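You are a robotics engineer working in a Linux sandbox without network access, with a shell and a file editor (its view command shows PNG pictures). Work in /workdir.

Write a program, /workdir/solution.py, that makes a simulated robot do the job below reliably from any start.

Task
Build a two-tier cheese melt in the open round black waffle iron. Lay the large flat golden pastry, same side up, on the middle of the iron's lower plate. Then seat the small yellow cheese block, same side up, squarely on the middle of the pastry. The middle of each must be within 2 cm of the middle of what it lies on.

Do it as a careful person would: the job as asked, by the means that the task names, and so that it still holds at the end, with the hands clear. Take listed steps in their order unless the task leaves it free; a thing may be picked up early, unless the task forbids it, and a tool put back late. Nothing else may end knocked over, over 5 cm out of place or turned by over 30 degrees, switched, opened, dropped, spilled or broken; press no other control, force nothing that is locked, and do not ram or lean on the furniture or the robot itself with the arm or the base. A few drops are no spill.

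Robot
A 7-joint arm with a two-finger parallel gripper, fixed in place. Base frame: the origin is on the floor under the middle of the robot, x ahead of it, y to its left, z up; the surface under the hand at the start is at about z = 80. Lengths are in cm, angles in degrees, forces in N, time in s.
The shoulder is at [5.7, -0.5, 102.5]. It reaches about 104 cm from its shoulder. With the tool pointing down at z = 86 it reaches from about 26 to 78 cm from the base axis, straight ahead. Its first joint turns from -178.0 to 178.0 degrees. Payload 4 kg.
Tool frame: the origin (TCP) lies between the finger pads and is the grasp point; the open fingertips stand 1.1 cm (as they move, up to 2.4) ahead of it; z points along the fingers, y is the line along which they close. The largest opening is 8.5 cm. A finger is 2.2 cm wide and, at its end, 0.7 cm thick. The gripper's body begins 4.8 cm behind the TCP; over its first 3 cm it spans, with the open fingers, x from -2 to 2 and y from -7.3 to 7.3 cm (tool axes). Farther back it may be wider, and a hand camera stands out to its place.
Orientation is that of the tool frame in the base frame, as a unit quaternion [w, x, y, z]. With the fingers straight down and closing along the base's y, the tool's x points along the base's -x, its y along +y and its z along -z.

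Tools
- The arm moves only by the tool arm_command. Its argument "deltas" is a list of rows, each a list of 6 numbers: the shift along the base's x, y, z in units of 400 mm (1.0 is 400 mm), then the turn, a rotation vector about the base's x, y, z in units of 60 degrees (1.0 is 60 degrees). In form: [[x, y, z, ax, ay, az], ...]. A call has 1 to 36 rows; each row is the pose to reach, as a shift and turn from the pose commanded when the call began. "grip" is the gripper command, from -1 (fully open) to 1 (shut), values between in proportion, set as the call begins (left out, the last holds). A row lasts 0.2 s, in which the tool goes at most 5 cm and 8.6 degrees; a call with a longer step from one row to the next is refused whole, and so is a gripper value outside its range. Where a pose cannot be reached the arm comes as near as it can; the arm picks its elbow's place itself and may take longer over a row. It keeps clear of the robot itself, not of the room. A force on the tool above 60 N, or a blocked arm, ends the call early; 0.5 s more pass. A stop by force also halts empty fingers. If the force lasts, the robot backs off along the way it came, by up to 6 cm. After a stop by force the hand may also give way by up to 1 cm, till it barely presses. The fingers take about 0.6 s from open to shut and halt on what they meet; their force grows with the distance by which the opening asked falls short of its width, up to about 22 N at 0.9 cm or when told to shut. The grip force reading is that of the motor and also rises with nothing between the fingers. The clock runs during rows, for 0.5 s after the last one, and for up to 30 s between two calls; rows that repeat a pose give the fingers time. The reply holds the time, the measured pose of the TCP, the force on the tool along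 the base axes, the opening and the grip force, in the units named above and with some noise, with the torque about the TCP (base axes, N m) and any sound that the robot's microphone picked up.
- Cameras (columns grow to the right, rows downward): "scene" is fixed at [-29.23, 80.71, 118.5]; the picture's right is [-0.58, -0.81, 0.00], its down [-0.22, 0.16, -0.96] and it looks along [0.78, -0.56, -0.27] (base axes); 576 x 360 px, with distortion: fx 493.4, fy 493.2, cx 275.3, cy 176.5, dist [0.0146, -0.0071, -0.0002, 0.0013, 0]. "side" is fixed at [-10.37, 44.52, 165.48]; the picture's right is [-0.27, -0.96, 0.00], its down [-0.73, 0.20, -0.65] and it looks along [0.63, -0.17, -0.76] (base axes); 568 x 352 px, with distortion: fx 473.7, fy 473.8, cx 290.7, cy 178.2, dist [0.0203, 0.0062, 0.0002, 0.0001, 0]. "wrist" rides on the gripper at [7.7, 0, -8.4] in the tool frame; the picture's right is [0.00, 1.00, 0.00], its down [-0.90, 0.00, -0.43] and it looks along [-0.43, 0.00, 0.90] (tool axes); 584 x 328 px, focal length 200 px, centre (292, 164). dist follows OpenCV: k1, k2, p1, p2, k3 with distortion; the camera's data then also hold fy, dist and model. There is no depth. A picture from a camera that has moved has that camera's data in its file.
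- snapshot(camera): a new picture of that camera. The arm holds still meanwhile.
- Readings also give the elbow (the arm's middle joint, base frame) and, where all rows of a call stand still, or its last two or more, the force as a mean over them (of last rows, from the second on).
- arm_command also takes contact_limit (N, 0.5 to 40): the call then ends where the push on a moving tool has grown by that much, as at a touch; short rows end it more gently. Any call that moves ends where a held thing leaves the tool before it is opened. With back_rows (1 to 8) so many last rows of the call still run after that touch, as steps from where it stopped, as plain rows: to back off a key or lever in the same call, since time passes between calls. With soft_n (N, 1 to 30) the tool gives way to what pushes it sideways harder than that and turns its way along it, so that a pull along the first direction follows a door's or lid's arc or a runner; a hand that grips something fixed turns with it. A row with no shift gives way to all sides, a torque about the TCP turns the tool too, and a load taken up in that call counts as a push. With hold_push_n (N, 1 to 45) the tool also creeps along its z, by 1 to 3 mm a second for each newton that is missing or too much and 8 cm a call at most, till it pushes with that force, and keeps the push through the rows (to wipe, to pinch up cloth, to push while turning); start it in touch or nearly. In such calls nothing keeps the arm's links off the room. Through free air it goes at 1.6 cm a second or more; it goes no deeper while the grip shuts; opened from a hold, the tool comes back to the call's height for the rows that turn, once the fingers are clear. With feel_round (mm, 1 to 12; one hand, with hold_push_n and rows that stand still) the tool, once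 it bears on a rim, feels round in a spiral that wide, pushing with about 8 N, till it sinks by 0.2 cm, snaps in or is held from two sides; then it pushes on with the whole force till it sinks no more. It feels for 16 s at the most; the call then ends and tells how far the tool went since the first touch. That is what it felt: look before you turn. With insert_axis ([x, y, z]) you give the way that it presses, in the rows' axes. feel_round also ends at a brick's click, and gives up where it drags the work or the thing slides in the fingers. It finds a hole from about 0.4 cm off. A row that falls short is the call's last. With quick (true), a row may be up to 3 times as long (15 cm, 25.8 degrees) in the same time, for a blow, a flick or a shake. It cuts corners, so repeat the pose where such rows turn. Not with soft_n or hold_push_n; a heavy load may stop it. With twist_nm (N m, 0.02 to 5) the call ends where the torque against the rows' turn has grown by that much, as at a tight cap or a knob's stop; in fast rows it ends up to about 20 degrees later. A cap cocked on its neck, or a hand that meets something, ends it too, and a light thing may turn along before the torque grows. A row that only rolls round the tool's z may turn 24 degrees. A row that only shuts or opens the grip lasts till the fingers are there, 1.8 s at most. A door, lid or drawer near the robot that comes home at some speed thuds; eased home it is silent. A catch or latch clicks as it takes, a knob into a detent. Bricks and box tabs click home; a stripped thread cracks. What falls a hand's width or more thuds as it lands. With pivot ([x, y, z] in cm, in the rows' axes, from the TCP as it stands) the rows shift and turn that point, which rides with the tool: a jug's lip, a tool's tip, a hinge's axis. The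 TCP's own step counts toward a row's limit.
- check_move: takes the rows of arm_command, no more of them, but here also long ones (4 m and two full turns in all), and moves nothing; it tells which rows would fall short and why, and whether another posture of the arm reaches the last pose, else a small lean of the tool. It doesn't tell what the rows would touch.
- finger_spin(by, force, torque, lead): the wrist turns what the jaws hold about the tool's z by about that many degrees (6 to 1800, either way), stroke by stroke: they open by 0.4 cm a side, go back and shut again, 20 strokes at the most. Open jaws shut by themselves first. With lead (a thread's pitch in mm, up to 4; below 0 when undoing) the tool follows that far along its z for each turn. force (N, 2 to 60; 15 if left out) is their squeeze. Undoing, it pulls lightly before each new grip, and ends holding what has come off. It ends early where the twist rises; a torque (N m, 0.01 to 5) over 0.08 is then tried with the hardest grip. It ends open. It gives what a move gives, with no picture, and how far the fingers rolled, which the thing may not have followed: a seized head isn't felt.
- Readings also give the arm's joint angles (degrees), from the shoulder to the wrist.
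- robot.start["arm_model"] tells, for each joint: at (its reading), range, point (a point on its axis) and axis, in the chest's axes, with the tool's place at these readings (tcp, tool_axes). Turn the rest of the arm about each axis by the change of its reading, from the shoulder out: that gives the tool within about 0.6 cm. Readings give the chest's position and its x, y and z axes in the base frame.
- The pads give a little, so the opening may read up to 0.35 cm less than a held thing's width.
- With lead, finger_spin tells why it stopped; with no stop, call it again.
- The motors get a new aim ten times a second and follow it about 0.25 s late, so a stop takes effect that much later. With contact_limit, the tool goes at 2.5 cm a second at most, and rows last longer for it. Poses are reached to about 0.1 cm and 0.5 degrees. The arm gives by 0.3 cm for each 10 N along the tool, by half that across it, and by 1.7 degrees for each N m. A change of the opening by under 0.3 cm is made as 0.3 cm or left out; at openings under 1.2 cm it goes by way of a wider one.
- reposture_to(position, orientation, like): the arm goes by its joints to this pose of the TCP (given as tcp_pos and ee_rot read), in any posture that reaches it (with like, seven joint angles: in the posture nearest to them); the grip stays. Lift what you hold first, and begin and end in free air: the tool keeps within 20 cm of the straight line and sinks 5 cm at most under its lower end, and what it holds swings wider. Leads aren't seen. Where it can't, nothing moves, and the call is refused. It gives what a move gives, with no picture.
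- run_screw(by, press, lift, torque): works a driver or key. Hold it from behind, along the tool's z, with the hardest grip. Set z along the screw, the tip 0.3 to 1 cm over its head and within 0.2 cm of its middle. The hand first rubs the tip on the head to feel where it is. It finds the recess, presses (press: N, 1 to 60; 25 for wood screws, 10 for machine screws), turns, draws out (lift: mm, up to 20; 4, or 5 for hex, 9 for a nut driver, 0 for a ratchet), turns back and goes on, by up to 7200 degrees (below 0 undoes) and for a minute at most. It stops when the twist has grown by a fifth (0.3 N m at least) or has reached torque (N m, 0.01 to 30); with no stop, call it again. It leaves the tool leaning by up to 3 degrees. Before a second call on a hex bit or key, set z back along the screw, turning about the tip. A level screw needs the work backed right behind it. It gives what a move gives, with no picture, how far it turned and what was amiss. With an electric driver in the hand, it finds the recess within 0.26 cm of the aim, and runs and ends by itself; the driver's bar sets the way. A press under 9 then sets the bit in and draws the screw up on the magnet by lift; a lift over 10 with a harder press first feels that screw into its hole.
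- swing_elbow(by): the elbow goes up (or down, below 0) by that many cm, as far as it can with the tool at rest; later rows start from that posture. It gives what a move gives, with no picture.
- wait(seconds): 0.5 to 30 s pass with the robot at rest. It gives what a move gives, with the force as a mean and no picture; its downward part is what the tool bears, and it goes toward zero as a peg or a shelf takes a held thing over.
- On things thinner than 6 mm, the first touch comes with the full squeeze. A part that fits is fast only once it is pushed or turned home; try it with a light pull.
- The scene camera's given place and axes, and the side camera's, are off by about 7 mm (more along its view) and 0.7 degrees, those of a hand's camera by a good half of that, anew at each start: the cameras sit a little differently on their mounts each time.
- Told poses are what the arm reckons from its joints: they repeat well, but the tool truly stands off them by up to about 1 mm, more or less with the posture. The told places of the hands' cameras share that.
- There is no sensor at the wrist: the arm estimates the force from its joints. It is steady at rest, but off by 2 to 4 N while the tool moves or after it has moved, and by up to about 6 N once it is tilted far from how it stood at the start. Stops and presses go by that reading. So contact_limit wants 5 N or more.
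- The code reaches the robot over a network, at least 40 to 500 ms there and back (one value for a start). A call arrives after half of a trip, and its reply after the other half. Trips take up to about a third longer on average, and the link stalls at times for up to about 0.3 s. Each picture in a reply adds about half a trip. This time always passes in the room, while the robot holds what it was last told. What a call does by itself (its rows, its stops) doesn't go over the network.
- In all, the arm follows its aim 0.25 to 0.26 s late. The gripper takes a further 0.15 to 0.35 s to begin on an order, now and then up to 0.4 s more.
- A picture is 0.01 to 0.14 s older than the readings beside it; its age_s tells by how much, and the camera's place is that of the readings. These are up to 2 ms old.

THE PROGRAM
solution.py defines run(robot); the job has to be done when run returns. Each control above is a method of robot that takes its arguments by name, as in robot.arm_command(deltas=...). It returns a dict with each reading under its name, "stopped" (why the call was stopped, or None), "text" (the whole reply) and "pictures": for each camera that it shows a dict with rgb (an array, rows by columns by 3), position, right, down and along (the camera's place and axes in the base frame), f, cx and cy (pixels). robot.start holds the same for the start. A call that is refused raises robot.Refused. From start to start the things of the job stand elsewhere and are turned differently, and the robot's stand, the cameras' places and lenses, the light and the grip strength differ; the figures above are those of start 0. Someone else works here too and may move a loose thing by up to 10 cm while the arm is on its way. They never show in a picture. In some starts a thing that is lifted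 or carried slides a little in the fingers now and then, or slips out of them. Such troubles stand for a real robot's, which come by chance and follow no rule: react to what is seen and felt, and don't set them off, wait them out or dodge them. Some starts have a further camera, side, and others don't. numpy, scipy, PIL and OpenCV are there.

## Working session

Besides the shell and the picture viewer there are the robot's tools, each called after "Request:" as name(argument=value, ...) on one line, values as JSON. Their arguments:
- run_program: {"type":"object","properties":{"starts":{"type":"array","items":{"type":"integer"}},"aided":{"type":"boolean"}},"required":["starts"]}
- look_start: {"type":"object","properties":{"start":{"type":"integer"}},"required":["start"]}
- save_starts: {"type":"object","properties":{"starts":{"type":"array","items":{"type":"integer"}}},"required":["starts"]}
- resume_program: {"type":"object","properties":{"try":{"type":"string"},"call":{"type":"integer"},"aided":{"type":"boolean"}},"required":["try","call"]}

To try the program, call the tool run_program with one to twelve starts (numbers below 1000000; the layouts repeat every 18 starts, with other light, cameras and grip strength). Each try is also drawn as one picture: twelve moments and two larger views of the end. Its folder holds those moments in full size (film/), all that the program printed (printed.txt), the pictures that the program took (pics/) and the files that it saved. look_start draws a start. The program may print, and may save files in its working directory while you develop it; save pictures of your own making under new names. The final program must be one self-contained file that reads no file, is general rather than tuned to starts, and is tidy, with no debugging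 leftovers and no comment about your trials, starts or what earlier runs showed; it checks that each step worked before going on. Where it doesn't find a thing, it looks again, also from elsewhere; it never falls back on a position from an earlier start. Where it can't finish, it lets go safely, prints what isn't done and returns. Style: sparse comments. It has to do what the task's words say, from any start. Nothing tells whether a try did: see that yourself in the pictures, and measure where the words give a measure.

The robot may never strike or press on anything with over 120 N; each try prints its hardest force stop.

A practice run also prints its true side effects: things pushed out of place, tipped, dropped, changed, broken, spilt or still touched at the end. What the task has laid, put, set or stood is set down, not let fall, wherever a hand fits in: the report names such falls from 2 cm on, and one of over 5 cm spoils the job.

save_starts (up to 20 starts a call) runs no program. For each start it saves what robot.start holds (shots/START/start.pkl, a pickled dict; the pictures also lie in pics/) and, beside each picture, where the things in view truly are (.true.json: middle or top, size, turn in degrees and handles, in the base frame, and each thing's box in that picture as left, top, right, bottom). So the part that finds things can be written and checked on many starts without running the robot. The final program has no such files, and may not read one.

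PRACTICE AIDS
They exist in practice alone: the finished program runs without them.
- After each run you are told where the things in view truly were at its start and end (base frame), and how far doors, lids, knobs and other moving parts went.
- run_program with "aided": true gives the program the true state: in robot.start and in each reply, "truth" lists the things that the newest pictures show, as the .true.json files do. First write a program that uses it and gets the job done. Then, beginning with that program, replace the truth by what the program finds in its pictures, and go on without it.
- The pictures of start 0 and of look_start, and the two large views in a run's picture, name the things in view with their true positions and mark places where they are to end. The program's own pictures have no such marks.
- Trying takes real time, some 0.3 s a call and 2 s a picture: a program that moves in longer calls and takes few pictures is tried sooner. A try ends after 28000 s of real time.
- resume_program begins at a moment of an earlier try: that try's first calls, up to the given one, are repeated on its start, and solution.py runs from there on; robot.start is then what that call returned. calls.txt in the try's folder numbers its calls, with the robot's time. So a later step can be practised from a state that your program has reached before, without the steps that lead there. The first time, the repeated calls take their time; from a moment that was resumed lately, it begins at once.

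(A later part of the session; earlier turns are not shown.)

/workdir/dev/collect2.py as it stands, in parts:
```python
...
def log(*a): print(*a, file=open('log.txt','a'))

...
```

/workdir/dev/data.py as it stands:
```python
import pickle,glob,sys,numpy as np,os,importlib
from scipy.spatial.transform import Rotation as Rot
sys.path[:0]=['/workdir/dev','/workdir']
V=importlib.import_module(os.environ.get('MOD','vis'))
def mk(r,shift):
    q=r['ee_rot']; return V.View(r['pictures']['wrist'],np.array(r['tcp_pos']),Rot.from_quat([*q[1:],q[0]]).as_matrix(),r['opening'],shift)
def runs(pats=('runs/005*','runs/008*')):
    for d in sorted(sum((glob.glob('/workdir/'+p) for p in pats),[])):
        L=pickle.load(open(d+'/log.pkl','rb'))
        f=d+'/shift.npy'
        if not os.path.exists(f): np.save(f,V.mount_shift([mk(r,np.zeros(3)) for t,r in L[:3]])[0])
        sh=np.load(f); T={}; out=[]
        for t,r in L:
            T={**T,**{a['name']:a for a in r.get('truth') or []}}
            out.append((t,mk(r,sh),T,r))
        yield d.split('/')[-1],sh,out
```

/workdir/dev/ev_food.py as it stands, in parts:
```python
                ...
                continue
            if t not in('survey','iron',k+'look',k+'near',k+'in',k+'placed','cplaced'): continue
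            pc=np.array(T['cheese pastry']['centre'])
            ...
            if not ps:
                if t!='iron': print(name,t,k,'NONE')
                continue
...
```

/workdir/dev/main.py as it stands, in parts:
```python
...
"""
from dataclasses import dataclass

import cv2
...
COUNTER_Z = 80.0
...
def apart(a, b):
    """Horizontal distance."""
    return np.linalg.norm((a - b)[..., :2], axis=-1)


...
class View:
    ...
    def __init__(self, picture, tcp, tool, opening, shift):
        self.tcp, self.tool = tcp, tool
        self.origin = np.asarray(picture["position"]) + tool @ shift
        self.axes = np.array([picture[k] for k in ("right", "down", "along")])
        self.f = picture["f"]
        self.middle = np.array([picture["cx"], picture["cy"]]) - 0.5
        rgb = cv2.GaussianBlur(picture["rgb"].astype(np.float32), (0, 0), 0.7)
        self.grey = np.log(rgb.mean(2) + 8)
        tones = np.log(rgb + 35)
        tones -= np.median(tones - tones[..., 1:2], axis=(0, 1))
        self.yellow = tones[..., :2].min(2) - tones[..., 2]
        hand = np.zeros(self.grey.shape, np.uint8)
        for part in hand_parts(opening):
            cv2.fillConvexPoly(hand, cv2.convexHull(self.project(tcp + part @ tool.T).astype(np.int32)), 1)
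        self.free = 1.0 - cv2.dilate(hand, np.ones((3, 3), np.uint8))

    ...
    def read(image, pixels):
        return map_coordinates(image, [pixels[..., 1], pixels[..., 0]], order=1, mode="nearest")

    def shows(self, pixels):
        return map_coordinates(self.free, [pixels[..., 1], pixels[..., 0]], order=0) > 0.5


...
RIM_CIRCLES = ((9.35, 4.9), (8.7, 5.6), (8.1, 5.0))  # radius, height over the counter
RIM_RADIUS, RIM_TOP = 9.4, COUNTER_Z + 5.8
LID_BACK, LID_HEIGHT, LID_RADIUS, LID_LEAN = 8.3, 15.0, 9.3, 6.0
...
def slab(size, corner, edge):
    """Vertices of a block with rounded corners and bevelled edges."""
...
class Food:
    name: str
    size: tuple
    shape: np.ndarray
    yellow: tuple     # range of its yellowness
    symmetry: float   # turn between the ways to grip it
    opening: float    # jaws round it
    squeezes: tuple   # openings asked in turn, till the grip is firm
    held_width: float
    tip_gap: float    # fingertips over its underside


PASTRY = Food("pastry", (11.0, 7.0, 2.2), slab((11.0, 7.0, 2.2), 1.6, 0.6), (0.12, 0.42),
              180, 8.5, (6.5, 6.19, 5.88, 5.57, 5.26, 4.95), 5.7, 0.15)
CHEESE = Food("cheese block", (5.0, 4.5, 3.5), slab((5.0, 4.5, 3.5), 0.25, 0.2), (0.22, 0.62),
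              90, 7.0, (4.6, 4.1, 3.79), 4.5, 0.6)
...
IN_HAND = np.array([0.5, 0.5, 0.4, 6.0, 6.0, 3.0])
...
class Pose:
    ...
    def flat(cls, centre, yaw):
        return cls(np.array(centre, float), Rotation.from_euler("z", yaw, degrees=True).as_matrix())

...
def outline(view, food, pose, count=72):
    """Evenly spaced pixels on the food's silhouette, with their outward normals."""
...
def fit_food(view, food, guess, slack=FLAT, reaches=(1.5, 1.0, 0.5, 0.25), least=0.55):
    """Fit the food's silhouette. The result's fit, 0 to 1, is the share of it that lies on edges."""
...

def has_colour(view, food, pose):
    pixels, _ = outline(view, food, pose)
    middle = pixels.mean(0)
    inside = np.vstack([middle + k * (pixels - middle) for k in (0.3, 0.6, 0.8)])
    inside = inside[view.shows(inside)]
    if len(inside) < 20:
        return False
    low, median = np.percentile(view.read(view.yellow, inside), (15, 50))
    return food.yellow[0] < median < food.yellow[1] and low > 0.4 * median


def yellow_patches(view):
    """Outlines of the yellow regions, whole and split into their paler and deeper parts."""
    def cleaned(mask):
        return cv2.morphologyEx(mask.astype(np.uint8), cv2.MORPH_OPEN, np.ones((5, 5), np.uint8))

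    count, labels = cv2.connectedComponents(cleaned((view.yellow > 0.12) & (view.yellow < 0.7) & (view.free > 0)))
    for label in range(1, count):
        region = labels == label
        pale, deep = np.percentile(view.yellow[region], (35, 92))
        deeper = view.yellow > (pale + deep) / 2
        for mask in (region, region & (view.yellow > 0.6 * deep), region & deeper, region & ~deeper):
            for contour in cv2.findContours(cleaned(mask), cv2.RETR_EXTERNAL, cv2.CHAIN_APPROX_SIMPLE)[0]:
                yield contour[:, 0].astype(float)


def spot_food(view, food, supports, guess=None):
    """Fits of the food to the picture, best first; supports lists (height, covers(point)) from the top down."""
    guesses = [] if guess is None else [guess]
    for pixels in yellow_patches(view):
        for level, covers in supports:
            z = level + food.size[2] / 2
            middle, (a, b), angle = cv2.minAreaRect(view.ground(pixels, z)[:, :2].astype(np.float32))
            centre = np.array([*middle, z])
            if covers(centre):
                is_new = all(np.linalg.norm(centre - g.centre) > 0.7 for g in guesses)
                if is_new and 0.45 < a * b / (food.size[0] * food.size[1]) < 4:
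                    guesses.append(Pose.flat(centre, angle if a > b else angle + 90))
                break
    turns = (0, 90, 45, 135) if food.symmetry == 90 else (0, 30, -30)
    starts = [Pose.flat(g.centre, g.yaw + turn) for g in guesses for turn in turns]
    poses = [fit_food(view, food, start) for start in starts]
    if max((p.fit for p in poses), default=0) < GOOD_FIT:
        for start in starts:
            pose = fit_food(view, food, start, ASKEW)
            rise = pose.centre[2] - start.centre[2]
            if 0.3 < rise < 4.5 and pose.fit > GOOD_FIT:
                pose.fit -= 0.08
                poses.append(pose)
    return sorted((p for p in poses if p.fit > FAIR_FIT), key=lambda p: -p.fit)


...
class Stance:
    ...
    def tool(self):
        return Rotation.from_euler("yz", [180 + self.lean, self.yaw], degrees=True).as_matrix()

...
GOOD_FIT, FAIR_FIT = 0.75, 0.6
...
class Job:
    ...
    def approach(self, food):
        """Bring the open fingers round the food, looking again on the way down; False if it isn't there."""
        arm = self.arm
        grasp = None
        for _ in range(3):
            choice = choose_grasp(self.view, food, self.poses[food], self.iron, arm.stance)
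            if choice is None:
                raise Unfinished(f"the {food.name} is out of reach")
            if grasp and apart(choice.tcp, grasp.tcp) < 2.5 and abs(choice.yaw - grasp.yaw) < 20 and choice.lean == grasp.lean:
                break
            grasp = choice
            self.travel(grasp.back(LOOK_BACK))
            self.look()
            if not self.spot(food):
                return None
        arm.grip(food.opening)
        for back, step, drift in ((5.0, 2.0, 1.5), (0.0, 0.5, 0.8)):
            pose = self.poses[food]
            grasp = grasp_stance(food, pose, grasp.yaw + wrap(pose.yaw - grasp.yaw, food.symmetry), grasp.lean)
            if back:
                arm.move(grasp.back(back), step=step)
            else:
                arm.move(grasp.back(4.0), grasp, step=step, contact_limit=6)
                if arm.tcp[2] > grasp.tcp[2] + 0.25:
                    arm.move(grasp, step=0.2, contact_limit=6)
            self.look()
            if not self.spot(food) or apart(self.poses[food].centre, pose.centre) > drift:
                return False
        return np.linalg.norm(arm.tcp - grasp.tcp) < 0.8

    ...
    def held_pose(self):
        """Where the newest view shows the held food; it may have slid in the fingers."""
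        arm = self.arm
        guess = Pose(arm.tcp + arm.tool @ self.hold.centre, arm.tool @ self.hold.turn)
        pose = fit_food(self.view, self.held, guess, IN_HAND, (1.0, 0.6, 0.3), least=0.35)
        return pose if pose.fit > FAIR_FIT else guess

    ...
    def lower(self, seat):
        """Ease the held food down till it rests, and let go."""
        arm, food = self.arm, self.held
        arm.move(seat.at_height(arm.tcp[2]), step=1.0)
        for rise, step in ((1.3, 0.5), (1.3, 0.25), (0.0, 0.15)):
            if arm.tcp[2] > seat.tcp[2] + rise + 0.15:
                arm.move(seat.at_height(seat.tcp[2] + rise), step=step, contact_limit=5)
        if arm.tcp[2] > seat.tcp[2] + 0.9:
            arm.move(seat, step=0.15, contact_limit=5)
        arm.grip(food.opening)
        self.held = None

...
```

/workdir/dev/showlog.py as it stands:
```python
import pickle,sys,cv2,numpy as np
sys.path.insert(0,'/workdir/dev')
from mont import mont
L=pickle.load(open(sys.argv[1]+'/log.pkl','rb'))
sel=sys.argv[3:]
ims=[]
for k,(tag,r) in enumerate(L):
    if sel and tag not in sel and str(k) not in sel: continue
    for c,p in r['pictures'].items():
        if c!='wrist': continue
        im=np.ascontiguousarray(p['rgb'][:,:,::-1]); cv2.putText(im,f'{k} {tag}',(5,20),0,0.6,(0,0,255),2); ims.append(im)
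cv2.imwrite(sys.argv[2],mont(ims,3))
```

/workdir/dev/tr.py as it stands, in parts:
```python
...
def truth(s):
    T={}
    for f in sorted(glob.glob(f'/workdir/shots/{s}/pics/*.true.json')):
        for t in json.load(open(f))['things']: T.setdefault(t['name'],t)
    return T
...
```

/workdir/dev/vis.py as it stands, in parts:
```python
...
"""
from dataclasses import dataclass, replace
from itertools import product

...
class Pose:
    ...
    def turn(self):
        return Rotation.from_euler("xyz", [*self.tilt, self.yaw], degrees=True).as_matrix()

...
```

```bash
cd /workdir; sed -n 332,352p dev/main.py; cat dev/collect2.py; cat dev/mont.py dev/tr.py
```

```text
            for contour in cv2.findContours(cleaned(mask), cv2.RETR_EXTERNAL, cv2.CHAIN_APPROX_SIMPLE)[0]:
                yield contour[:, 0].astype(float)


def spot_food(view, food, supports, guess=None):
    """Fits of the food to the picture, best first; supports lists (height, covers(point)) from the top down."""
    guesses = [] if guess is None else [guess]
    for pixels in yellow_patches(view):
        for level, covers in supports:
            z = level + food.size[2] / 2
            middle, (a, b), angle = cv2.minAreaRect(view.ground(pixels, z)[:, :2].astype(np.float32))
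            centre = np.array([*middle, z])
            if covers(centre):
                is_new = all(np.linalg.norm(centre - g.centre) > 0.7 for g in guesses)
                if is_new and 0.45 < a * b / (food.size[0] * food.size[1]) < 4:
                    guesses.append(Pose.flat(centre, angle if a > b else angle + 90))
                break
    turns = (0, 90, 45, 135) if food.symmetry == 90 else (0, 30, -30)
    starts = [Pose.flat(g.centre, g.yaw + turn) for g in guesses for turn in turns]
    poses = [fit_food(view, food, start) for start in starts]
    if max((p.fit for p in poses), default=0) < GOOD_FIT:
import pickle
import numpy as np
from scipy.spatial.transform import Rotation as Rot

DOWN = Rot.from_quat([0, 1, 0, 0])
SH = np.array([6, 0, 102.5])
LOG = []
def log(*a): print(*a, file=open('log.txt','a'))

def tool(yaw, lean=0):
    return Rot.from_euler('z', yaw, degrees=True) * Rot.from_euler('y', lean, degrees=True) * DOWN
def zax(yaw, lean): return tool(yaw, lean).apply([0, 0, 1])
def reach(p, yaw, lean): return np.linalg.norm(p - 30.95 * zax(yaw, lean) - SH)

class A:
    def __init__(s, robot):
        s.r = robot; s.last = robot.start; s.T = {}; s.note(robot.start, 'start'); s.ang = np.zeros(2)
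    def note(s, r, tag):
        if 'tcp_pos' not in r:
            r = {**s.last, **r}
        else:
            log(tag, r['time'], r['tcp_pos'], 'F', r['contact_force'], 'open', r['opening'], r['grasp_force'], r['stopped'] or '', r['joint angles'], [l for l in r['text'].split('\n')[9:] if not l.startswith(('chest', 'joints allow', 'elbow', 'stopped'))])
        s.last = {k: v for k, v in r.items() if k != 'pictures'}
        for t in r.get('truth') or []: s.T[t['name']] = t
        if r.get('pictures'):
            LOG.append((tag, {k: v for k, v in r.items()}))
        return r
    def pose(s):
        q = s.last['ee_rot']
        return np.array(s.last['tcp_pos']), Rot.from_quat([*q[1:], q[0]])
    def move(s, pts, step=4.0, tag='move', **kw):
        p, a = s.pose()[0], s.ang; path = []
        for q, *b in pts:
            q = np.array(q, float); b = np.array(b, float)
            n = int(max(1, np.ceil(np.linalg.norm(q - p) / step), np.ceil(np.linalg.norm(b - a) / 7)))
            path += [(p + (q - p) * i / n, a + (b - a) * i / n) for i in range(1, n + 1)]
            p, a = q, b
        s.ang = a
        for k in range(0, len(path), 36):
            p0, R0 = s.pose()
            rows = [[*((p - p0) / 40), *(np.degrees((tool(*a) * R0.inv()).as_rotvec()) / 60)] for p, a in path[k:k + 36]]
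            r = s.note(s.r.arm_command(deltas=np.array(rows).tolist(), **kw), tag)
            if r['stopped']:
                M = s.pose()[1].as_matrix(); y = np.degrees(np.arctan2(-M[0, 1], M[1, 1]))
                s.ang = np.array([(y + 250) % 360 - 250, np.degrees(np.arccos(np.clip(-M[2, 2], -1, 1)))])
                return 'changed' in r['stopped']
        return True
    def grip(s, w):
        return s.note(s.r.arm_command(deltas=[[0] * 6] * 2, grip=float(np.clip(1 - 2 * w / 8.5, -1, 1))), f'grip {w:.2f}')
    def snap(s, tag, cam='wrist'):
        r = s.note(s.r.snapshot(camera=cam), tag)
        log('   ', tag, [(t['name'][:8], t['centre'], t['yaw'], t['tilt']) for t in r['truth'] if t['name'] in ('cheese pastry', 'yellow cheese block')])

def run(robot):
    try: go(robot)
    finally: pickle.dump(LOG, open('log.pkl', 'wb'))

def squeeze(a, w):
    for ask in ((6.5, 6.19, 5.88, 5.57, 5.26) if w > 6 else (4.7, 4.2, 3.9)):
        r = a.grip(ask)
        if r['grasp_force'] > 4.6: return True
    return False

def go(robot):
    a = A(robot)
    a.move([([33, 35, 117], 0, 0)]); a.snap('survey')
    P = np.array(a.T['waffle iron plate']['top'])
    a.move([(P + [-10, 0, 22], 0, 0)]); a.snap('iron')
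    for name, tag, w, h, dz in (('cheese pastry', 'p', 7, 2.2, 0.9), ('yellow cheese block', 'c', 4.5, 3.5, 1.1)):
        for attempt in range(4):
            t = a.T[name]; c = np.array(t['centre'])
            az = np.degrees(np.arctan2(c[1], c[0] - 6))
            yaw = (t['yaw'] - az + 190) % 180 + az - 190
            for lean in (0, 30, 38, 46):
                g = c + [0, 0, dz + (0.3 if lean else 0)]
                if max(reach(g, yaw, lean), reach(g - 11 * zax(yaw, lean), yaw, lean), reach(g + [0, 0, 5], yaw, lean)) < 72.3: break
            z = zax(yaw, lean)
            if attempt == 0 and tag == 'p':
                a.move([(P + [-24, 0, 22], 0, 0), (np.r_[(g - 11 * z)[:2], 100] if lean == 0 else g - 20 * z, yaw, lean), (g - 11 * z, yaw, lean)])
            else:
                a.move([([P[0] - 22, P[1], 98], *a.ang), (g - 11 * z, yaw, lean)])
            a.snap(tag + 'look')
            if np.linalg.norm(np.array(a.T[name]['centre']) - c) > 0.3: continue
            a.move([(g - 5 * z, yaw, lean)], step=2.5); a.snap(tag + 'near')
            if np.linalg.norm(np.array(a.T[name]['centre']) - c) > 0.3: continue
            a.move([(g, yaw, lean)], step=1, contact_limit=7); a.snap(tag + 'in')
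            if not squeeze(a, w):
                a.grip(8.5); continue
            ok = a.move([(g + [0, 0, 4.5], yaw, lean)], step=1.5); a.snap(tag + 'held')
            py = -180 if lean else 0
            goal = P + [0, 0, h / 2] if tag == 'p' else np.array(a.T['cheese pastry']['centre']) + [0, 0, 1.1 + h / 2]
            goal = goal + (g - c)
            if ok:
                ok = a.move([([min(g[0], P[0] - 22), g[1], g[2] + 4.5], yaw, lean), ([P[0] - 22, P[1], g[2] + 4.5], py, lean), ([P[0] - 20, P[1], goal[2] + 3], py, lean)], step=3); a.snap(tag + 'front')
            if ok:
                ok = a.move([(goal + [0, 0, 3], py, lean)], step=2.5); a.snap(tag + 'over')
            if ok:
                a.move([(goal + [0, 0, 0.1], py, lean)], step=0.4, contact_limit=5); a.snap(tag + 'down')
            if not ok: log('LOST', tag, a.note(robot.wait(seconds=1), 'wait')['grasp_force'])
            a.grip(8.5)
            z = zax(*a.ang); p = a.pose()[0]
            a.move([(p - 10 * z, *a.ang)], step=2.5); a.snap(tag + 'placed')
            if ok: break
    a.move([(P + [-10, 0, 18], 0, 0)]); a.snap('end')
import pickle,sys,cv2,numpy as np
def mont(ims,cols,w=None,h=None):
    w=w or max(i.shape[1] for i in ims); h=h or max(i.shape[0] for i in ims)
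    rows=(len(ims)+cols-1)//cols
    M=np.zeros((rows*h,cols*w,3),np.uint8)
    for k,i in enumerate(ims):
        i=i[:h,:w]
        M[k//cols*h:k//cols*h+i.shape[0],k%cols*w:k%cols*w+i.shape[1]]=i
    return M
if __name__=='__main__':
    st=[int(a) for a in sys.argv[3:]]
    cam=sys.argv[1]
    ims=[]
    for s in st:
        d=pickle.load(open(f'shots/{s}/start.pkl','rb'))
        if cam not in d['pictures']: continue
        im=np.ascontiguousarray(d['pictures'][cam]['rgb'][:,:,::-1])
        cv2.putText(im,str(s),(5,20),0,0.7,(0,0,255),2)
        ims.append(im)
    cv2.imwrite(sys.argv[2],mont(ims,3))
import pickle,json,glob,sys
def truth(s):
    T={}
    for f in sorted(glob.glob(f'/workdir/shots/{s}/pics/*.true.json')):
        for t in json.load(open(f))['things']: T.setdefault(t['name'],t)
    return T
if __name__=='__main__':
  for s in map(int,sys.argv[1:]):
    d=pickle.load(open(f'shots/{s}/start.pkl','rb'))
    T=truth(s)
    print(s,'tcp',d['tcp_pos'],d['ee_rot'],'chest',d['chest position'],'cams',{k:list(map(float,v['position'])) for k,v in d['pictures'].items() if k!='wrist'})
    print('    ',' | '.join(f"{n[:9]}{n[-3:]} {t.get('centre',t.get('top'))} {t.get('size','') if 'chee' in n else ''} {t.get('yaw',t.get('now'))}" for n,t in sorted(T.items()) if n not in('grill tray',)))
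```

```bash
cd /workdir; python3 dev/showlog.py runs/005_start4 /tmp/a.png survey iron plook pnear pin pfront pover pplaced clook cnear cover cplaced
```

```text
(no output)
```

View /tmp/a.png

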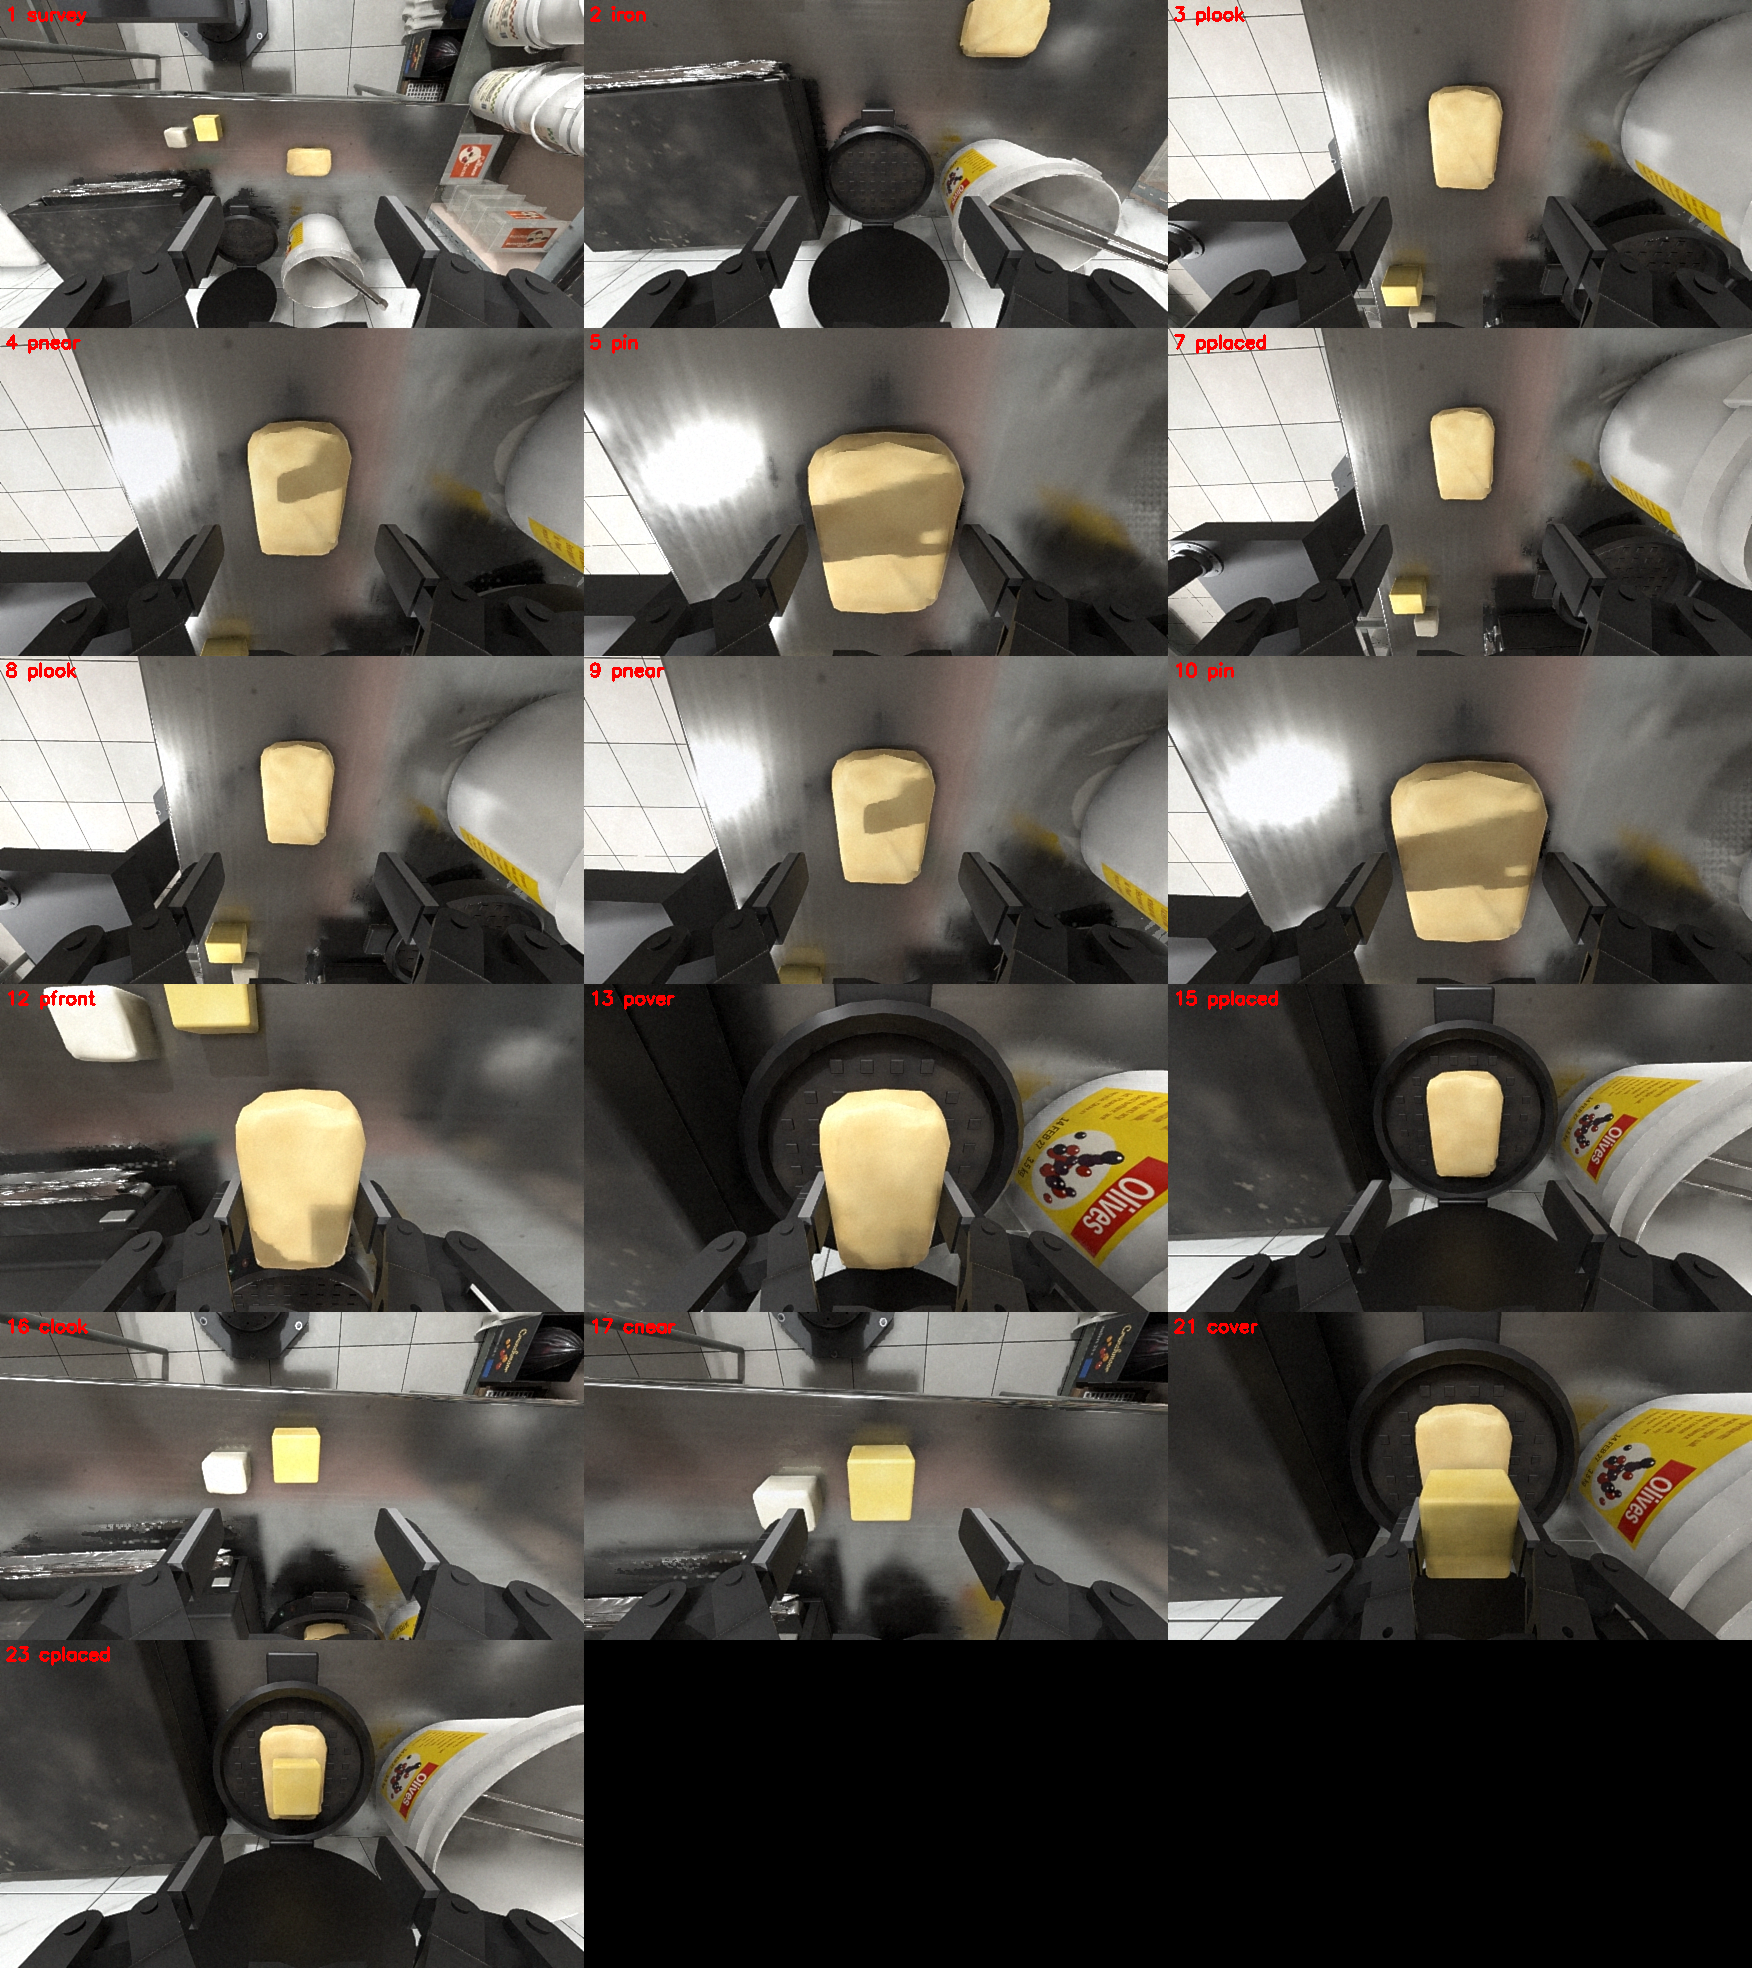

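```bash
cd /workdir/dev; cat > ev_hue.py <<'EOF'
from data import *
import cv2,collections
N={'cheese pastry':V.PASTRY,'yellow cheese block':V.CHEESE}
def stats(v,rgb,f,tr):
    rgb=cv2.GaussianBlur(rgb.astype(np.float32),(0,0),.7); tones=np.log(rgb+35); tones-=np.median(tones-tones[...,1:2],axis=(0,1))
    red=tones[...,0]-tones[...,1]
    pose=V.Pose.flat(tr['centre'],tr['yaw'])
    px,_=V.outline(v,f,pose); m=px.mean(0); ins=np.vstack([m+k*(px-m) for k in(.3,.6,.75)])
    ok=v.shows(ins)
    if ok.mean()<.7: return
    ins=ins[ok]; y=np.median(v.read(v.yellow,ins)); r=np.median(v.read(red,ins))
    return y,r,r/y,np.median(v.read(rgb[...,0],ins))
R=collections.defaultdict(list)
for name,sh,L in runs():
    o=collections.defaultdict(list)
    for t,v,T,r in L:
        for n,f in N.items():
            k=f.name[0]
            if t in('survey',k+'look',k+'near',k+'in',k+'placed'):
                s=stats(v,r['pictures']['wrist']['rgb'],f,T[n])
                if s: o[k].append(s)
    print(name,*[f"{k} y {np.min(a,0)[0]:.2f}-{np.max(a,0)[0]:.2f} r/y {np.min(a,0)[2]:.2f}-{np.max(a,0)[2]:.2f} R {np.max(a,0)[3]:.0f}|" for k,a in o.items()])
from tr import truth
for s in range(36):
    d=pickle.load(open(f'../shots/{s}/start.pkl','rb')); v=mk(d,np.zeros(3)); T=truth(s)
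    print(s,[(f.name[0],np.round(x,2)) for n,f in N.items() if n in T for x in [stats(v,d['pictures']['wrist']['rgb'],f,T[n])] if x])
EOF
MOD=main python3 ev_hue.py
```

```text
005_start0 p y 0.25-0.28 r/y 0.28-0.42 R 243| c y 0.41-0.44 r/y 0.21-0.24 R 227|
005_start10 p y 0.26-0.26 r/y 0.26-0.44 R 254| c y 0.43-0.43 r/y 0.25-0.25 R 205|
005_start12 p y 0.24-0.27 r/y 0.36-0.41 R 196| c y 0.41-0.41 r/y 0.20-0.20 R 205|
005_start4 p y 0.24-0.26 r/y 0.28-0.38 R 252| c y 0.35-0.44 r/y -0.05-0.22 R 254|
008_start12 p y 0.24-0.27 r/y 0.36-0.41 R 196| c y 0.41-0.44 r/y 0.18-0.20 R 230|
008_start13 p y 0.24-0.26 r/y 0.36-0.42 R 202| c y 0.39-0.41 r/y 0.17-0.22 R 204|
008_start16 p y 0.24-0.27 r/y 0.32-0.42 R 241| c y 0.36-0.44 r/y 0.08-0.22 R 254|
008_start17 p y 0.24-0.27 r/y 0.32-0.42 R 250| c y 0.36-0.44 r/y 0.13-0.20 R 249|
008_start2 p y 0.24-0.27 r/y 0.28-0.41 R 254| c y 0.34-0.43 r/y 0.22-0.26 R 229|
008_start5 p y 0.23-0.28 r/y -0.06-0.40 R 255| c y 0.33-0.45 r/y 0.18-0.23 R 252|
008_start7 p y 0.22-0.27 r/y 0.17-0.40 R 255| c y 0.33-0.43 r/y 0.14-0.26 R 249|
008_start9 p y 0.24-0.26 r/y 0.30-0.41 R 252| c y 0.31-0.42 r/y 0.10-0.20 R 242|
0 [('c', array([4.3000e-01, 9.0000e-02, 2.1000e-01, 2.4778e+02], dtype=float32))]
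1 [('c', array([4.0000e-01, 8.0000e-02, 2.1000e-01, 2.1752e+02], dtype=float32))]
2 [('c', array([4.10e-01, 9.00e-02, 2.20e-01, 2.34e+02], dtype=float32))]
3 [('p', array([2.8000e-01, 1.3000e-01, 4.5000e-01, 1.5854e+02], dtype=float32)), ('c', array([4.0000e-01, 8.0000e-02, 1.9000e-01, 2.4082e+02], dtype=float32))]
4 [('p', array([2.6000e-01, 7.0000e-02, 2.6000e-01, 2.5283e+02], dtype=float32)), ('c', array([3.6000e-01, 0.0000e+00, 1.0000e-02, 2.5379e+02], dtype=float32))]
5 [('p', array([2.5000e-01, 6.0000e-02, 2.5000e-01, 2.3791e+02], dtype=float32)), ('c', array([4.3000e-01, 9.0000e-02, 2.2000e-01, 2.1288e+02], dtype=float32))]
6 [('c', array([3.7000e-01, 6.0000e-02, 1.5000e-01, 2.5296e+02], dtype=float32))]
7 [('p', array([2.3000e-01, 2.0000e-02, 9.0000e-02, 2.5456e+02], dtype=float32)), ('c', array([4.4000e-01, 1.1000e-01, 2.4000e-01, 2.0109e+02], dtype=float32))]
8 [('c', array([3.700e-01, 5.000e-02, 1.400e-01, 2.338e+02], dtype=float32))]
9 [('p', array([2.6000e-01, 9.0000e-02, 3.4000e-01, 2.3311e+02], dtype=float32)), ('c', array([3.9000e-01, 6.0000e-02, 1.6000e-01, 2.4558e+02], dtype=float32))]
10 []
11 [('p', array([2.6000e-01, 8.0000e-02, 3.0000e-01, 2.5132e+02], dtype=float32)), ('c', array([3.8000e-01, 4.0000e-02, 1.2000e-01, 2.5063e+02], dtype=float32))]
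12 [('c', array([3.9000e-01, 8.0000e-02, 2.0000e-01, 1.5674e+02], dtype=float32))]
13 [('c', array([4.1000e-01, 8.0000e-02, 1.9000e-01, 1.6725e+02], dtype=float32))]
14 [('c', array([3.8000e-01, 6.0000e-02, 1.6000e-01, 2.5006e+02], dtype=float32))]
15 []
16 [('p', array([2.8000e-01, 1.2000e-01, 4.3000e-01, 1.6334e+02], dtype=float32))]
17 [('p', array([2.7000e-01, 1.0000e-01, 3.6000e-01, 2.1683e+02], dtype=float32)), ('c', array([4.0000e-01, 9.0000e-02, 2.2000e-01, 1.5881e+02], dtype=float32))]
18 [('c', array([4.2000e-01, 1.0000e-01, 2.3000e-01, 1.9796e+02], dtype=float32))]
19 [('c', array([3.9000e-01, 8.0000e-02, 2.0000e-01, 2.3112e+02], dtype=float32))]
20 [('p', array([2.7000e-01, 1.2000e-01, 4.4000e-01, 1.6387e+02], dtype=float32)), ('c', array([4.2000e-01, 1.0000e-01, 2.4000e-01, 2.0109e+02], dtype=float32))]
21 [('p', array([2.6000e-01, 1.0000e-01, 3.9000e-01, 1.9863e+02], dtype=float32)), ('c', array([4.2000e-01, 8.0000e-02, 2.0000e-01, 2.1616e+02], dtype=float32))]
22 [('p', array([2.3000e-01, 5.0000e-02, 2.3000e-01, 2.4243e+02], dtype=float32)), ('c', array([2.6000e-01, 0.0000e+00, 1.0000e-02, 2.4359e+02], dtype=float32))]
23 [('p', array([2.7000e-01, 1.1000e-01, 4.0000e-01, 2.2156e+02], dtype=float32)), ('c', array([4.1000e-01, 1.0000e-01, 2.4000e-01, 1.8389e+02], dtype=float32))]
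24 [('c', array([4.2000e-01, 9.0000e-02, 2.1000e-01, 2.1552e+02], dtype=float32))]
25 [('p', array([2.3000e-01, 4.0000e-02, 1.6000e-01, 2.5306e+02], dtype=float32)), ('c', array([4.3000e-01, 1.1000e-01, 2.5000e-01, 1.9608e+02], dtype=float32))]
26 []
27 [('p', array([2.6000e-01, 8.0000e-02, 3.1000e-01, 2.2965e+02], dtype=float32)), ('c', array([3.600e-01, 5.000e-02, 1.400e-01, 2.432e+02], dtype=float32))]
28 [('c', array([4.2000e-01, 1.0000e-01, 2.5000e-01, 1.8386e+02], dtype=float32))]
29 [('c', array([4.1000e-01, 7.0000e-02, 1.7000e-01, 2.4357e+02], dtype=float32))]
30 [('c', array([3.9000e-01, 2.0000e-02, 5.0000e-02, 2.5437e+02], dtype=float32))]
31 [('p', array([2.2000e-01, 4.0000e-02, 1.8000e-01, 2.4747e+02], dtype=float32)), ('c', array([3.1000e-01, 1.0000e-02, 4.0000e-02, 2.5389e+02], dtype=float32))]
32 []
33 []
34 [('c', array([3.9000e-01, 8.0000e-02, 1.9000e-01, 2.0294e+02], dtype=float32))]
35 [('c', array([4.1000e-01, 9.0000e-02, 2.1000e-01, 2.3042e+02], dtype=float32))]
```

```bash
cd /workdir/dev; cat > ev_hand.py <<'EOF'
from data import *
import collections,dataclasses
R=collections.defaultdict(list)
D=list(runs())
for w in (5.7,5.9,6.1,6.3):
  for h in (2.2,2.4):
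    f=dataclasses.replace(V.PASTRY,shape=V.slab((11,w,h),1.6,.6))
    A=[]
    for name,sh,L in D:
        for t,v,T,r in L:
            tr=T['cheese pastry']; c=np.array(tr['centre'])
            if t=='pin': hold=V.Pose((c-v.tcp)@v.tool,v.tool.T@V.Pose.flat(c,tr['yaw']).turn)
            if t in('pfront','pover') and c[2]>84:
                g=V.Pose(v.tcp+v.tool@hold.centre+[.4,0,.3],v.tool@hold.turn)
                p=V.fit_food(v,f,g,V.IN_HAND,(1,.6,.3),least=.35)
                A.append([*(v.tool.T@(p.centre-c)),np.degrees(np.arccos(min(1,p.turn[2,2])))-tr['tilt'],p.fit,r['opening'],*(v.tool.T@(g.centre-[.4,0,.3]-c))])
    A=np.array(A); np.set_printoptions(suppress=True,precision=2,linewidth=200)
    print(w,h,'mean',A.mean(0),'sd',A.std(0),A.min(0)[4])
EOF
MOD=main python3 ev_hand.py
```

```text
5.7 2.2 mean [-0.17 -0.02  0.05  0.61  0.89  5.75 -0.03 -0.03 -0.21] sd [0.17 0.1  0.31 3.54 0.07 0.17 0.13 0.09 0.21] 0.6570451252521553
5.7 2.4 mean [-0.19 -0.04  0.08  0.84  0.86  5.75 -0.03 -0.03 -0.21] sd [0.18 0.1  0.4  3.21 0.21 0.17 0.13 0.09 0.21] 0.0
5.9 2.2 mean [-0.23 -0.04  0.23  0.6   0.88  5.75 -0.03 -0.03 -0.21] sd [0.16 0.1  0.35 3.24 0.1  0.17 0.13 0.09 0.21] 0.5959659600232932
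5.9 2.4 mean [-0.26 -0.04  0.31  0.9   0.88  5.75 -0.03 -0.03 -0.21] sd [0.16 0.09 0.35 3.7  0.1  0.17 0.13 0.09 0.21] 0.6133796651872632
6.1 2.2 mean [-0.27 -0.03  0.42  2.27  0.86  5.75 -0.03 -0.03 -0.21] sd [0.16 0.12 0.34 4.84 0.1  0.17 0.13 0.09 0.21] 0.5441237061268038
6.1 2.4 mean [-0.31 -0.02  0.49  2.65  0.88  5.75 -0.03 -0.03 -0.21] sd [0.17 0.1  0.35 4.84 0.09 0.17 0.13 0.09 0.21] 0.5959826385805337
6.3 2.2 mean [-0.34 -0.03  0.63  4.38  0.85  5.75 -0.03 -0.03 -0.21] sd [0.16 0.14 0.27 6.95 0.09 0.17 0.13 0.09 0.21] 0.6147738239223595
6.3 2.4 mean [-0.37 -0.03  0.7   3.87  0.85  5.75 -0.03 -0.03 -0.21] sd [0.16 0.12 0.26 6.95 0.08 0.17 0.13 0.09 0.21] 0.5845091906072202
```

```bash
cd /workdir/dev; python3 - <<'EOF'
s=open('main.py').read()
def rep(a,b,n=1):
    global s
    assert s.count(a)==n,(a,s.count(a))
    s=s.replace(a,b)
rep("from dataclasses import dataclass\n","from dataclasses import dataclass, replace\n")
rep("""        self.yellow = tones[..., :2].min(2) - tones[..., 2]
""","""        self.yellow = tones[..., :2].min(2) - tones[..., 2]
        self.lemon = self.yellow - np.abs(tones[..., 0] - tones[..., 1])
""")
rep("RIM_RADIUS, RIM_TOP = 9.4, COUNTER_Z + 5.8","RIM_TOP = COUNTER_Z + 5.8")
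rep("    yellow: tuple     # range of its yellowness\n","    lemon: tuple      # range of its yellowness, less its orange tint\n")
rep("(0.12, 0.42),","(0.07, 0.27),")
rep("(0.22, 0.62),","(0.225, 0.5),")
rep("""    return food.yellow[0] < median < food.yellow[1] and low > 0.4 * median""",
"""    return food.lemon[0] < np.median(view.read(view.lemon, inside)) < food.lemon[1] and low > 0.4 * median""")
rep("""            if covers(centre):
""","""            if covers(centre):
""")
rep("""    return sorted((p for p in poses if p.fit > FAIR_FIT), key=lambda p: -p.fit)""",
"""    steep = [p for p in poses if apart(p.centre, view.origin) < 1.45 * (view.origin[2] - p.centre[2])]
    return sorted((p for p in steep if p.fit > FAIR_FIT), key=lambda p: -p.fit)""")
rep("""        pose = fit_food(self.view, self.held, guess, IN_HAND, (1.0, 0.6, 0.3), least=0.35)
""","""        squeezed = replace(food, shape=food.shape * (1, food.held_width / food.size[1], 1))
        pose = fit_food(self.view, squeezed, guess, IN_HAND, (1.0, 0.6, 0.3), least=0.35)
""")
rep("""        arm = self.arm
        guess = Pose(arm.tcp""","""        arm, food = self.arm, self.held
        guess = Pose(arm.tcp""")
open('main.py','w').write(s)
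e=open('ev_food.py').read()
e=e.replace("p=V.fit_food(v,f,g,V.IN_HAND","p=V.fit_food(v,V.replace(f,shape=f.shape*(1,f.held_width/f.size[1],1)),g,V.IN_HAND")
open('ev_food.py','w').write(e)
EOF
MOD=main python3 ev_food.py; cd ..; cat dev/main.py dev/wrap.py > solution.py
```

```text
005_start0 cplaced p NONE
005_start10 iron p [ 0.2 -0.8  0. ] -2 0.95
005_start12 iron p [-0.  -1.5 -0. ] 1 0.83
005_start4 cplaced p NONE
008_start12 iron p [-0.  -1.5 -0. ] 1 0.83
008_start12 cplaced p NONE
008_start13 survey p [ 0.3 -0.8  0. ] 0 0.96
008_start13 iron c [-0.4 -0.6 -0.1] -5 0.68
008_start13 cplaced p NONE
008_start16 cplaced p NONE
008_start16 cplaced c [-0.2 -0.2 -0.1] 80 0.92
008_start17 cplaced p NONE
008_start2 cplaced p NONE
008_start2 cplaced p NONE
008_start2 cplaced p NONE
008_start2 cplaced p NONE
008_start2 cplaced c [-0.4  0.  -0.1] -7 0.84
008_start5 cplaced p NONE
008_start7 cplaced p NONE
008_start7 cplaced p NONE
008_start7 cplaced c [-1.  -0.1 -0.1] 89 0.91
008_start9 cplaced p NONE
('p', 'survey') 12 mean [ 0.14 -0.06 -0.   -0.78  0.97  0.  ] sd [0.2  0.41 0.   1.32] minfit 0.95
('c', 'survey') 12 mean [-0.04 -0.04 -0.05  1.07  0.97  0.08] sd [0.14 0.26 0.   2.3 ] minfit 0.87
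('p', 'iron') 6 mean [ 0.09 -0.22  0.    0.62  0.94  0.  ] sd [0.15 0.28 0.   1.51] minfit 0.92
('c', 'iron') 5 mean [-0.06 -0.09 -0.05 -0.6   0.86  0.2 ] sd [0.25 0.27 0.   2.78] minfit 0.68
('p', 'plook') 13 mean [-0.05 -0.06 -0.02  0.79  0.93  0.  ] sd [0.1  0.09 0.05 0.49] minfit 0.88
('p', 'pnear') 13 mean [-0.03 -0.05 -0.    0.36  0.9   0.  ] sd [0.08 0.08 0.03 0.35] minfit 0.85
('p', 'pin') 13 mean [-0.02 -0.04 -0.    0.38  0.81  0.  ] sd [0.14 0.07 0.08 0.56] minfit 0.66
('p', 'pfront') 10 mean [-0.01  0.01 -0.22  0.56  0.86  0.  ] sd [0.21 0.1  0.39 3.57] minfit 0.61
('p', 'pover') 10 mean [-0.06 -0.04 -0.1   1.08  0.82  0.  ] sd [0.17 0.12 0.46 3.42] minfit 0.0
('p', 'pplaced') 11 mean [-0.03  0.   -0.02  0.42  0.91  0.  ] sd [0.08 0.08 0.04 1.31] minfit 0.68
('c', 'clook') 14 mean [-0.1  -0.02 -0.05  0.15  0.96  0.29] sd [0.21 0.1  0.   1.61] minfit 0.88
('c', 'cnear') 14 mean [-0.07 -0.01 -0.05 -0.78  0.95  0.  ] sd [0.1  0.08 0.   0.98] minfit 0.87
('c', 'cin') 14 mean [-0.03 -0.02 -0.05  0.08  0.96  0.  ] sd [0.09 0.08 0.   0.86] minfit 0.91
('c', 'cfront') 10 mean [ 0.11  0.   -0.04  1.25  0.97  0.  ] sd [0.07 0.05 0.06 0.85] minfit 0.94
('c', 'cover') 10 mean [ 0.06 -0.01  0.05  4.69  0.92  0.  ] sd [0.09 0.09 0.14 2.65] minfit 0.87
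('p', 'under') 10 mean [ 0.05  0.04 -0.    2.78  0.9   0.  ] sd [0.05 0.09 0.   0.88] minfit 0.74
('c', 'cplaced') 13 mean [-0.23 -0.05 -0.05 -2.48  0.9   0.54] sd [0.11 0.13 0.   3.63] minfit 0.81
[(np.float64(0.77), '005_start4', 'pplaced', 'p', array([37.4, 16.8, 81.1])), (np.float64(0.73), '008_start5', 'iron', 'c', array([39.2, 46.5, 83.8])), (np.float64(0.72), '008_start5', 'survey', 'c', array([37.5, 48.2, 83.9])), (np.float64(0.7), '008_start16', 'survey', 'c', array([40.5, 18.7, 81.7])), (np.float64(0.63), '008_start5', 'plook', 'p', array([40.1, 30.2, 81.1]))]
```

```bash
cd /workdir/dev; python3 - <<'EOF'
s=open('main.py').read()
a=s.index("def has_colour"); b=s.index("def yellow_patches")
s=s[:a]+'''def has_colour(view, food, pose):
    """Whether the food's colour fills the silhouette and ends there."""
    pixels, normals = outline(view, food, pose)
    middle = pixels.mean(0)
    core, border = (middle + k * (pixels - middle) for k in (0.45, 0.82))
    beyond = pixels + (2 + 0.4 * view.f / np.linalg.norm(pose.centre - view.origin)) * normals
    core, border, beyond = (ring[view.shows(ring)] for ring in (core, border, beyond))
    if len(border) < 12:
        return False
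    yellow, lemon = (np.median(view.read(image, border)) for image in (view.yellow, view.lemon))
    gaps = view.read(view.yellow, np.vstack([core, border])) < 0.4 * yellow
    spills = np.abs(view.read(view.yellow, beyond) - yellow) < 0.17 * yellow
    return food.lemon[0] < lemon < food.lemon[1] and gaps.mean() < 0.15 and spills.sum() < 10


'''+s[b:]
s=s.replace("(0.07, 0.27),","(0.07, 0.28),").replace("(0.225, 0.5),","(0.215, 0.5),")
open('main.py','w').write(s)
e=open('ev_food.py').read()
e=e.replace("k+'placed','cplaced')","'pplaced','cplaced')").replace("if t!='iron': print","if t!='iron' and (t,k)!=('pplaced','c'): print")
open('ev_food.py','w').write(e)
EOF
MOD=main python3 ev_food.py; cd ..; cat dev/main.py dev/wrap.py > solution.py
```

```text
005_start10 iron p [ 0.2 -0.8  0. ] -2 0.95
005_start12 iron p [-0.  -1.5 -0. ] 1 0.83
008_start12 iron p [-0.  -1.5 -0. ] 1 0.83
008_start13 survey p [ 0.3 -0.8  0. ] 0 0.96
008_start13 iron c [-0.4 -0.6 -0.1] -5 0.68
008_start16 cplaced c [-0.2 -0.2 -0.1] 80 0.92
008_start2 cplaced p NONE
008_start2 cplaced p NONE
008_start2 cplaced p NONE
008_start2 cplaced c [-0.4  0.  -0.1] -7 0.84
008_start7 cplaced p NONE
008_start7 cplaced c [-0.2  0.  -0.1] 77 0.76
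008_start9 cin c NONE
('p', 'survey') 12 mean [ 0.14 -0.06 -0.   -0.78  0.97  0.  ] sd [0.2  0.41 0.   1.32] minfit 0.95
('c', 'survey') 12 mean [-0.03 -0.02 -0.05  0.29  0.96  0.  ] sd [0.12 0.27 0.   2.64] minfit 0.87
('p', 'iron') 6 mean [ 0.09 -0.22  0.    0.62  0.94  0.  ] sd [0.15 0.28 0.   1.51] minfit 0.92
('c', 'iron') 5 mean [-0.06 -0.09 -0.05 -0.6   0.86  0.2 ] sd [0.25 0.27 0.   2.78] minfit 0.68
('p', 'plook') 13 mean [-0.05 -0.06 -0.02  0.79  0.93  0.  ] sd [0.1  0.09 0.05 0.49] minfit 0.88
('p', 'pnear') 13 mean [-0.03 -0.05 -0.    0.36  0.9   0.  ] sd [0.08 0.08 0.03 0.35] minfit 0.85
('p', 'pin') 13 mean [-0.02 -0.04 -0.    0.38  0.81  0.  ] sd [0.14 0.07 0.08 0.56] minfit 0.66
('p', 'pfront') 10 mean [-0.01  0.01 -0.22  0.56  0.86  0.  ] sd [0.21 0.1  0.39 3.57] minfit 0.61
('p', 'pover') 10 mean [-0.06 -0.04 -0.1   1.08  0.82  0.  ] sd [0.17 0.12 0.46 3.42] minfit 0.0
('p', 'pplaced') 11 mean [-0.03  0.   -0.02  0.42  0.91  0.  ] sd [0.08 0.08 0.04 1.31] minfit 0.68
('c', 'clook') 14 mean [-0.06 -0.01 -0.05  0.52  0.95  0.21] sd [0.18 0.1  0.   2.31] minfit 0.8
('c', 'cnear') 14 mean [-0.1  -0.01 -0.05 -0.71  0.93  0.14] sd [0.16 0.08 0.   1.05] minfit 0.76
('c', 'cin') 13 mean [-0.02 -0.02 -0.05 -0.07  0.92  0.15] sd [0.09 0.08 0.   0.69] minfit 0.64
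('c', 'cfront') 10 mean [ 0.11  0.   -0.04  1.25  0.97  0.  ] sd [0.07 0.05 0.06 0.85] minfit 0.94
('c', 'cover') 10 mean [ 0.06 -0.01  0.05  4.69  0.92  0.  ] sd [0.09 0.09 0.14 2.65] minfit 0.87
('p', 'under') 10 mean [ 0.05  0.04 -0.    2.78  0.9   0.  ] sd [0.05 0.09 0.   0.88] minfit 0.74
('p', 'cplaced') 10 mean [ 0.04 -0.03  0.    0.27  0.93  0.  ] sd [0.07 0.11 0.   0.97] minfit 0.91
('c', 'cplaced') 14 mean [-0.23 -0.04 -0.05 -3.24  0.89  0.57] sd [0.1  0.13 0.   4.45] minfit 0.76
('c', 'pplaced') 1 mean [-0.06  0.13 -0.05 -1.6   0.94  0.  ] sd [0. 0. 0. 0.] minfit 0.94
[(np.float64(0.77), '005_start4', 'pplaced', 'p', array([37.4, 16.8, 81.1])), (np.float64(0.71), '008_start5', 'iron', 'c', array([38.9, 47.1, 83.8])), (np.float64(0.63), '008_start5', 'plook', 'p', array([40.1, 30.2, 81.1]))]
```

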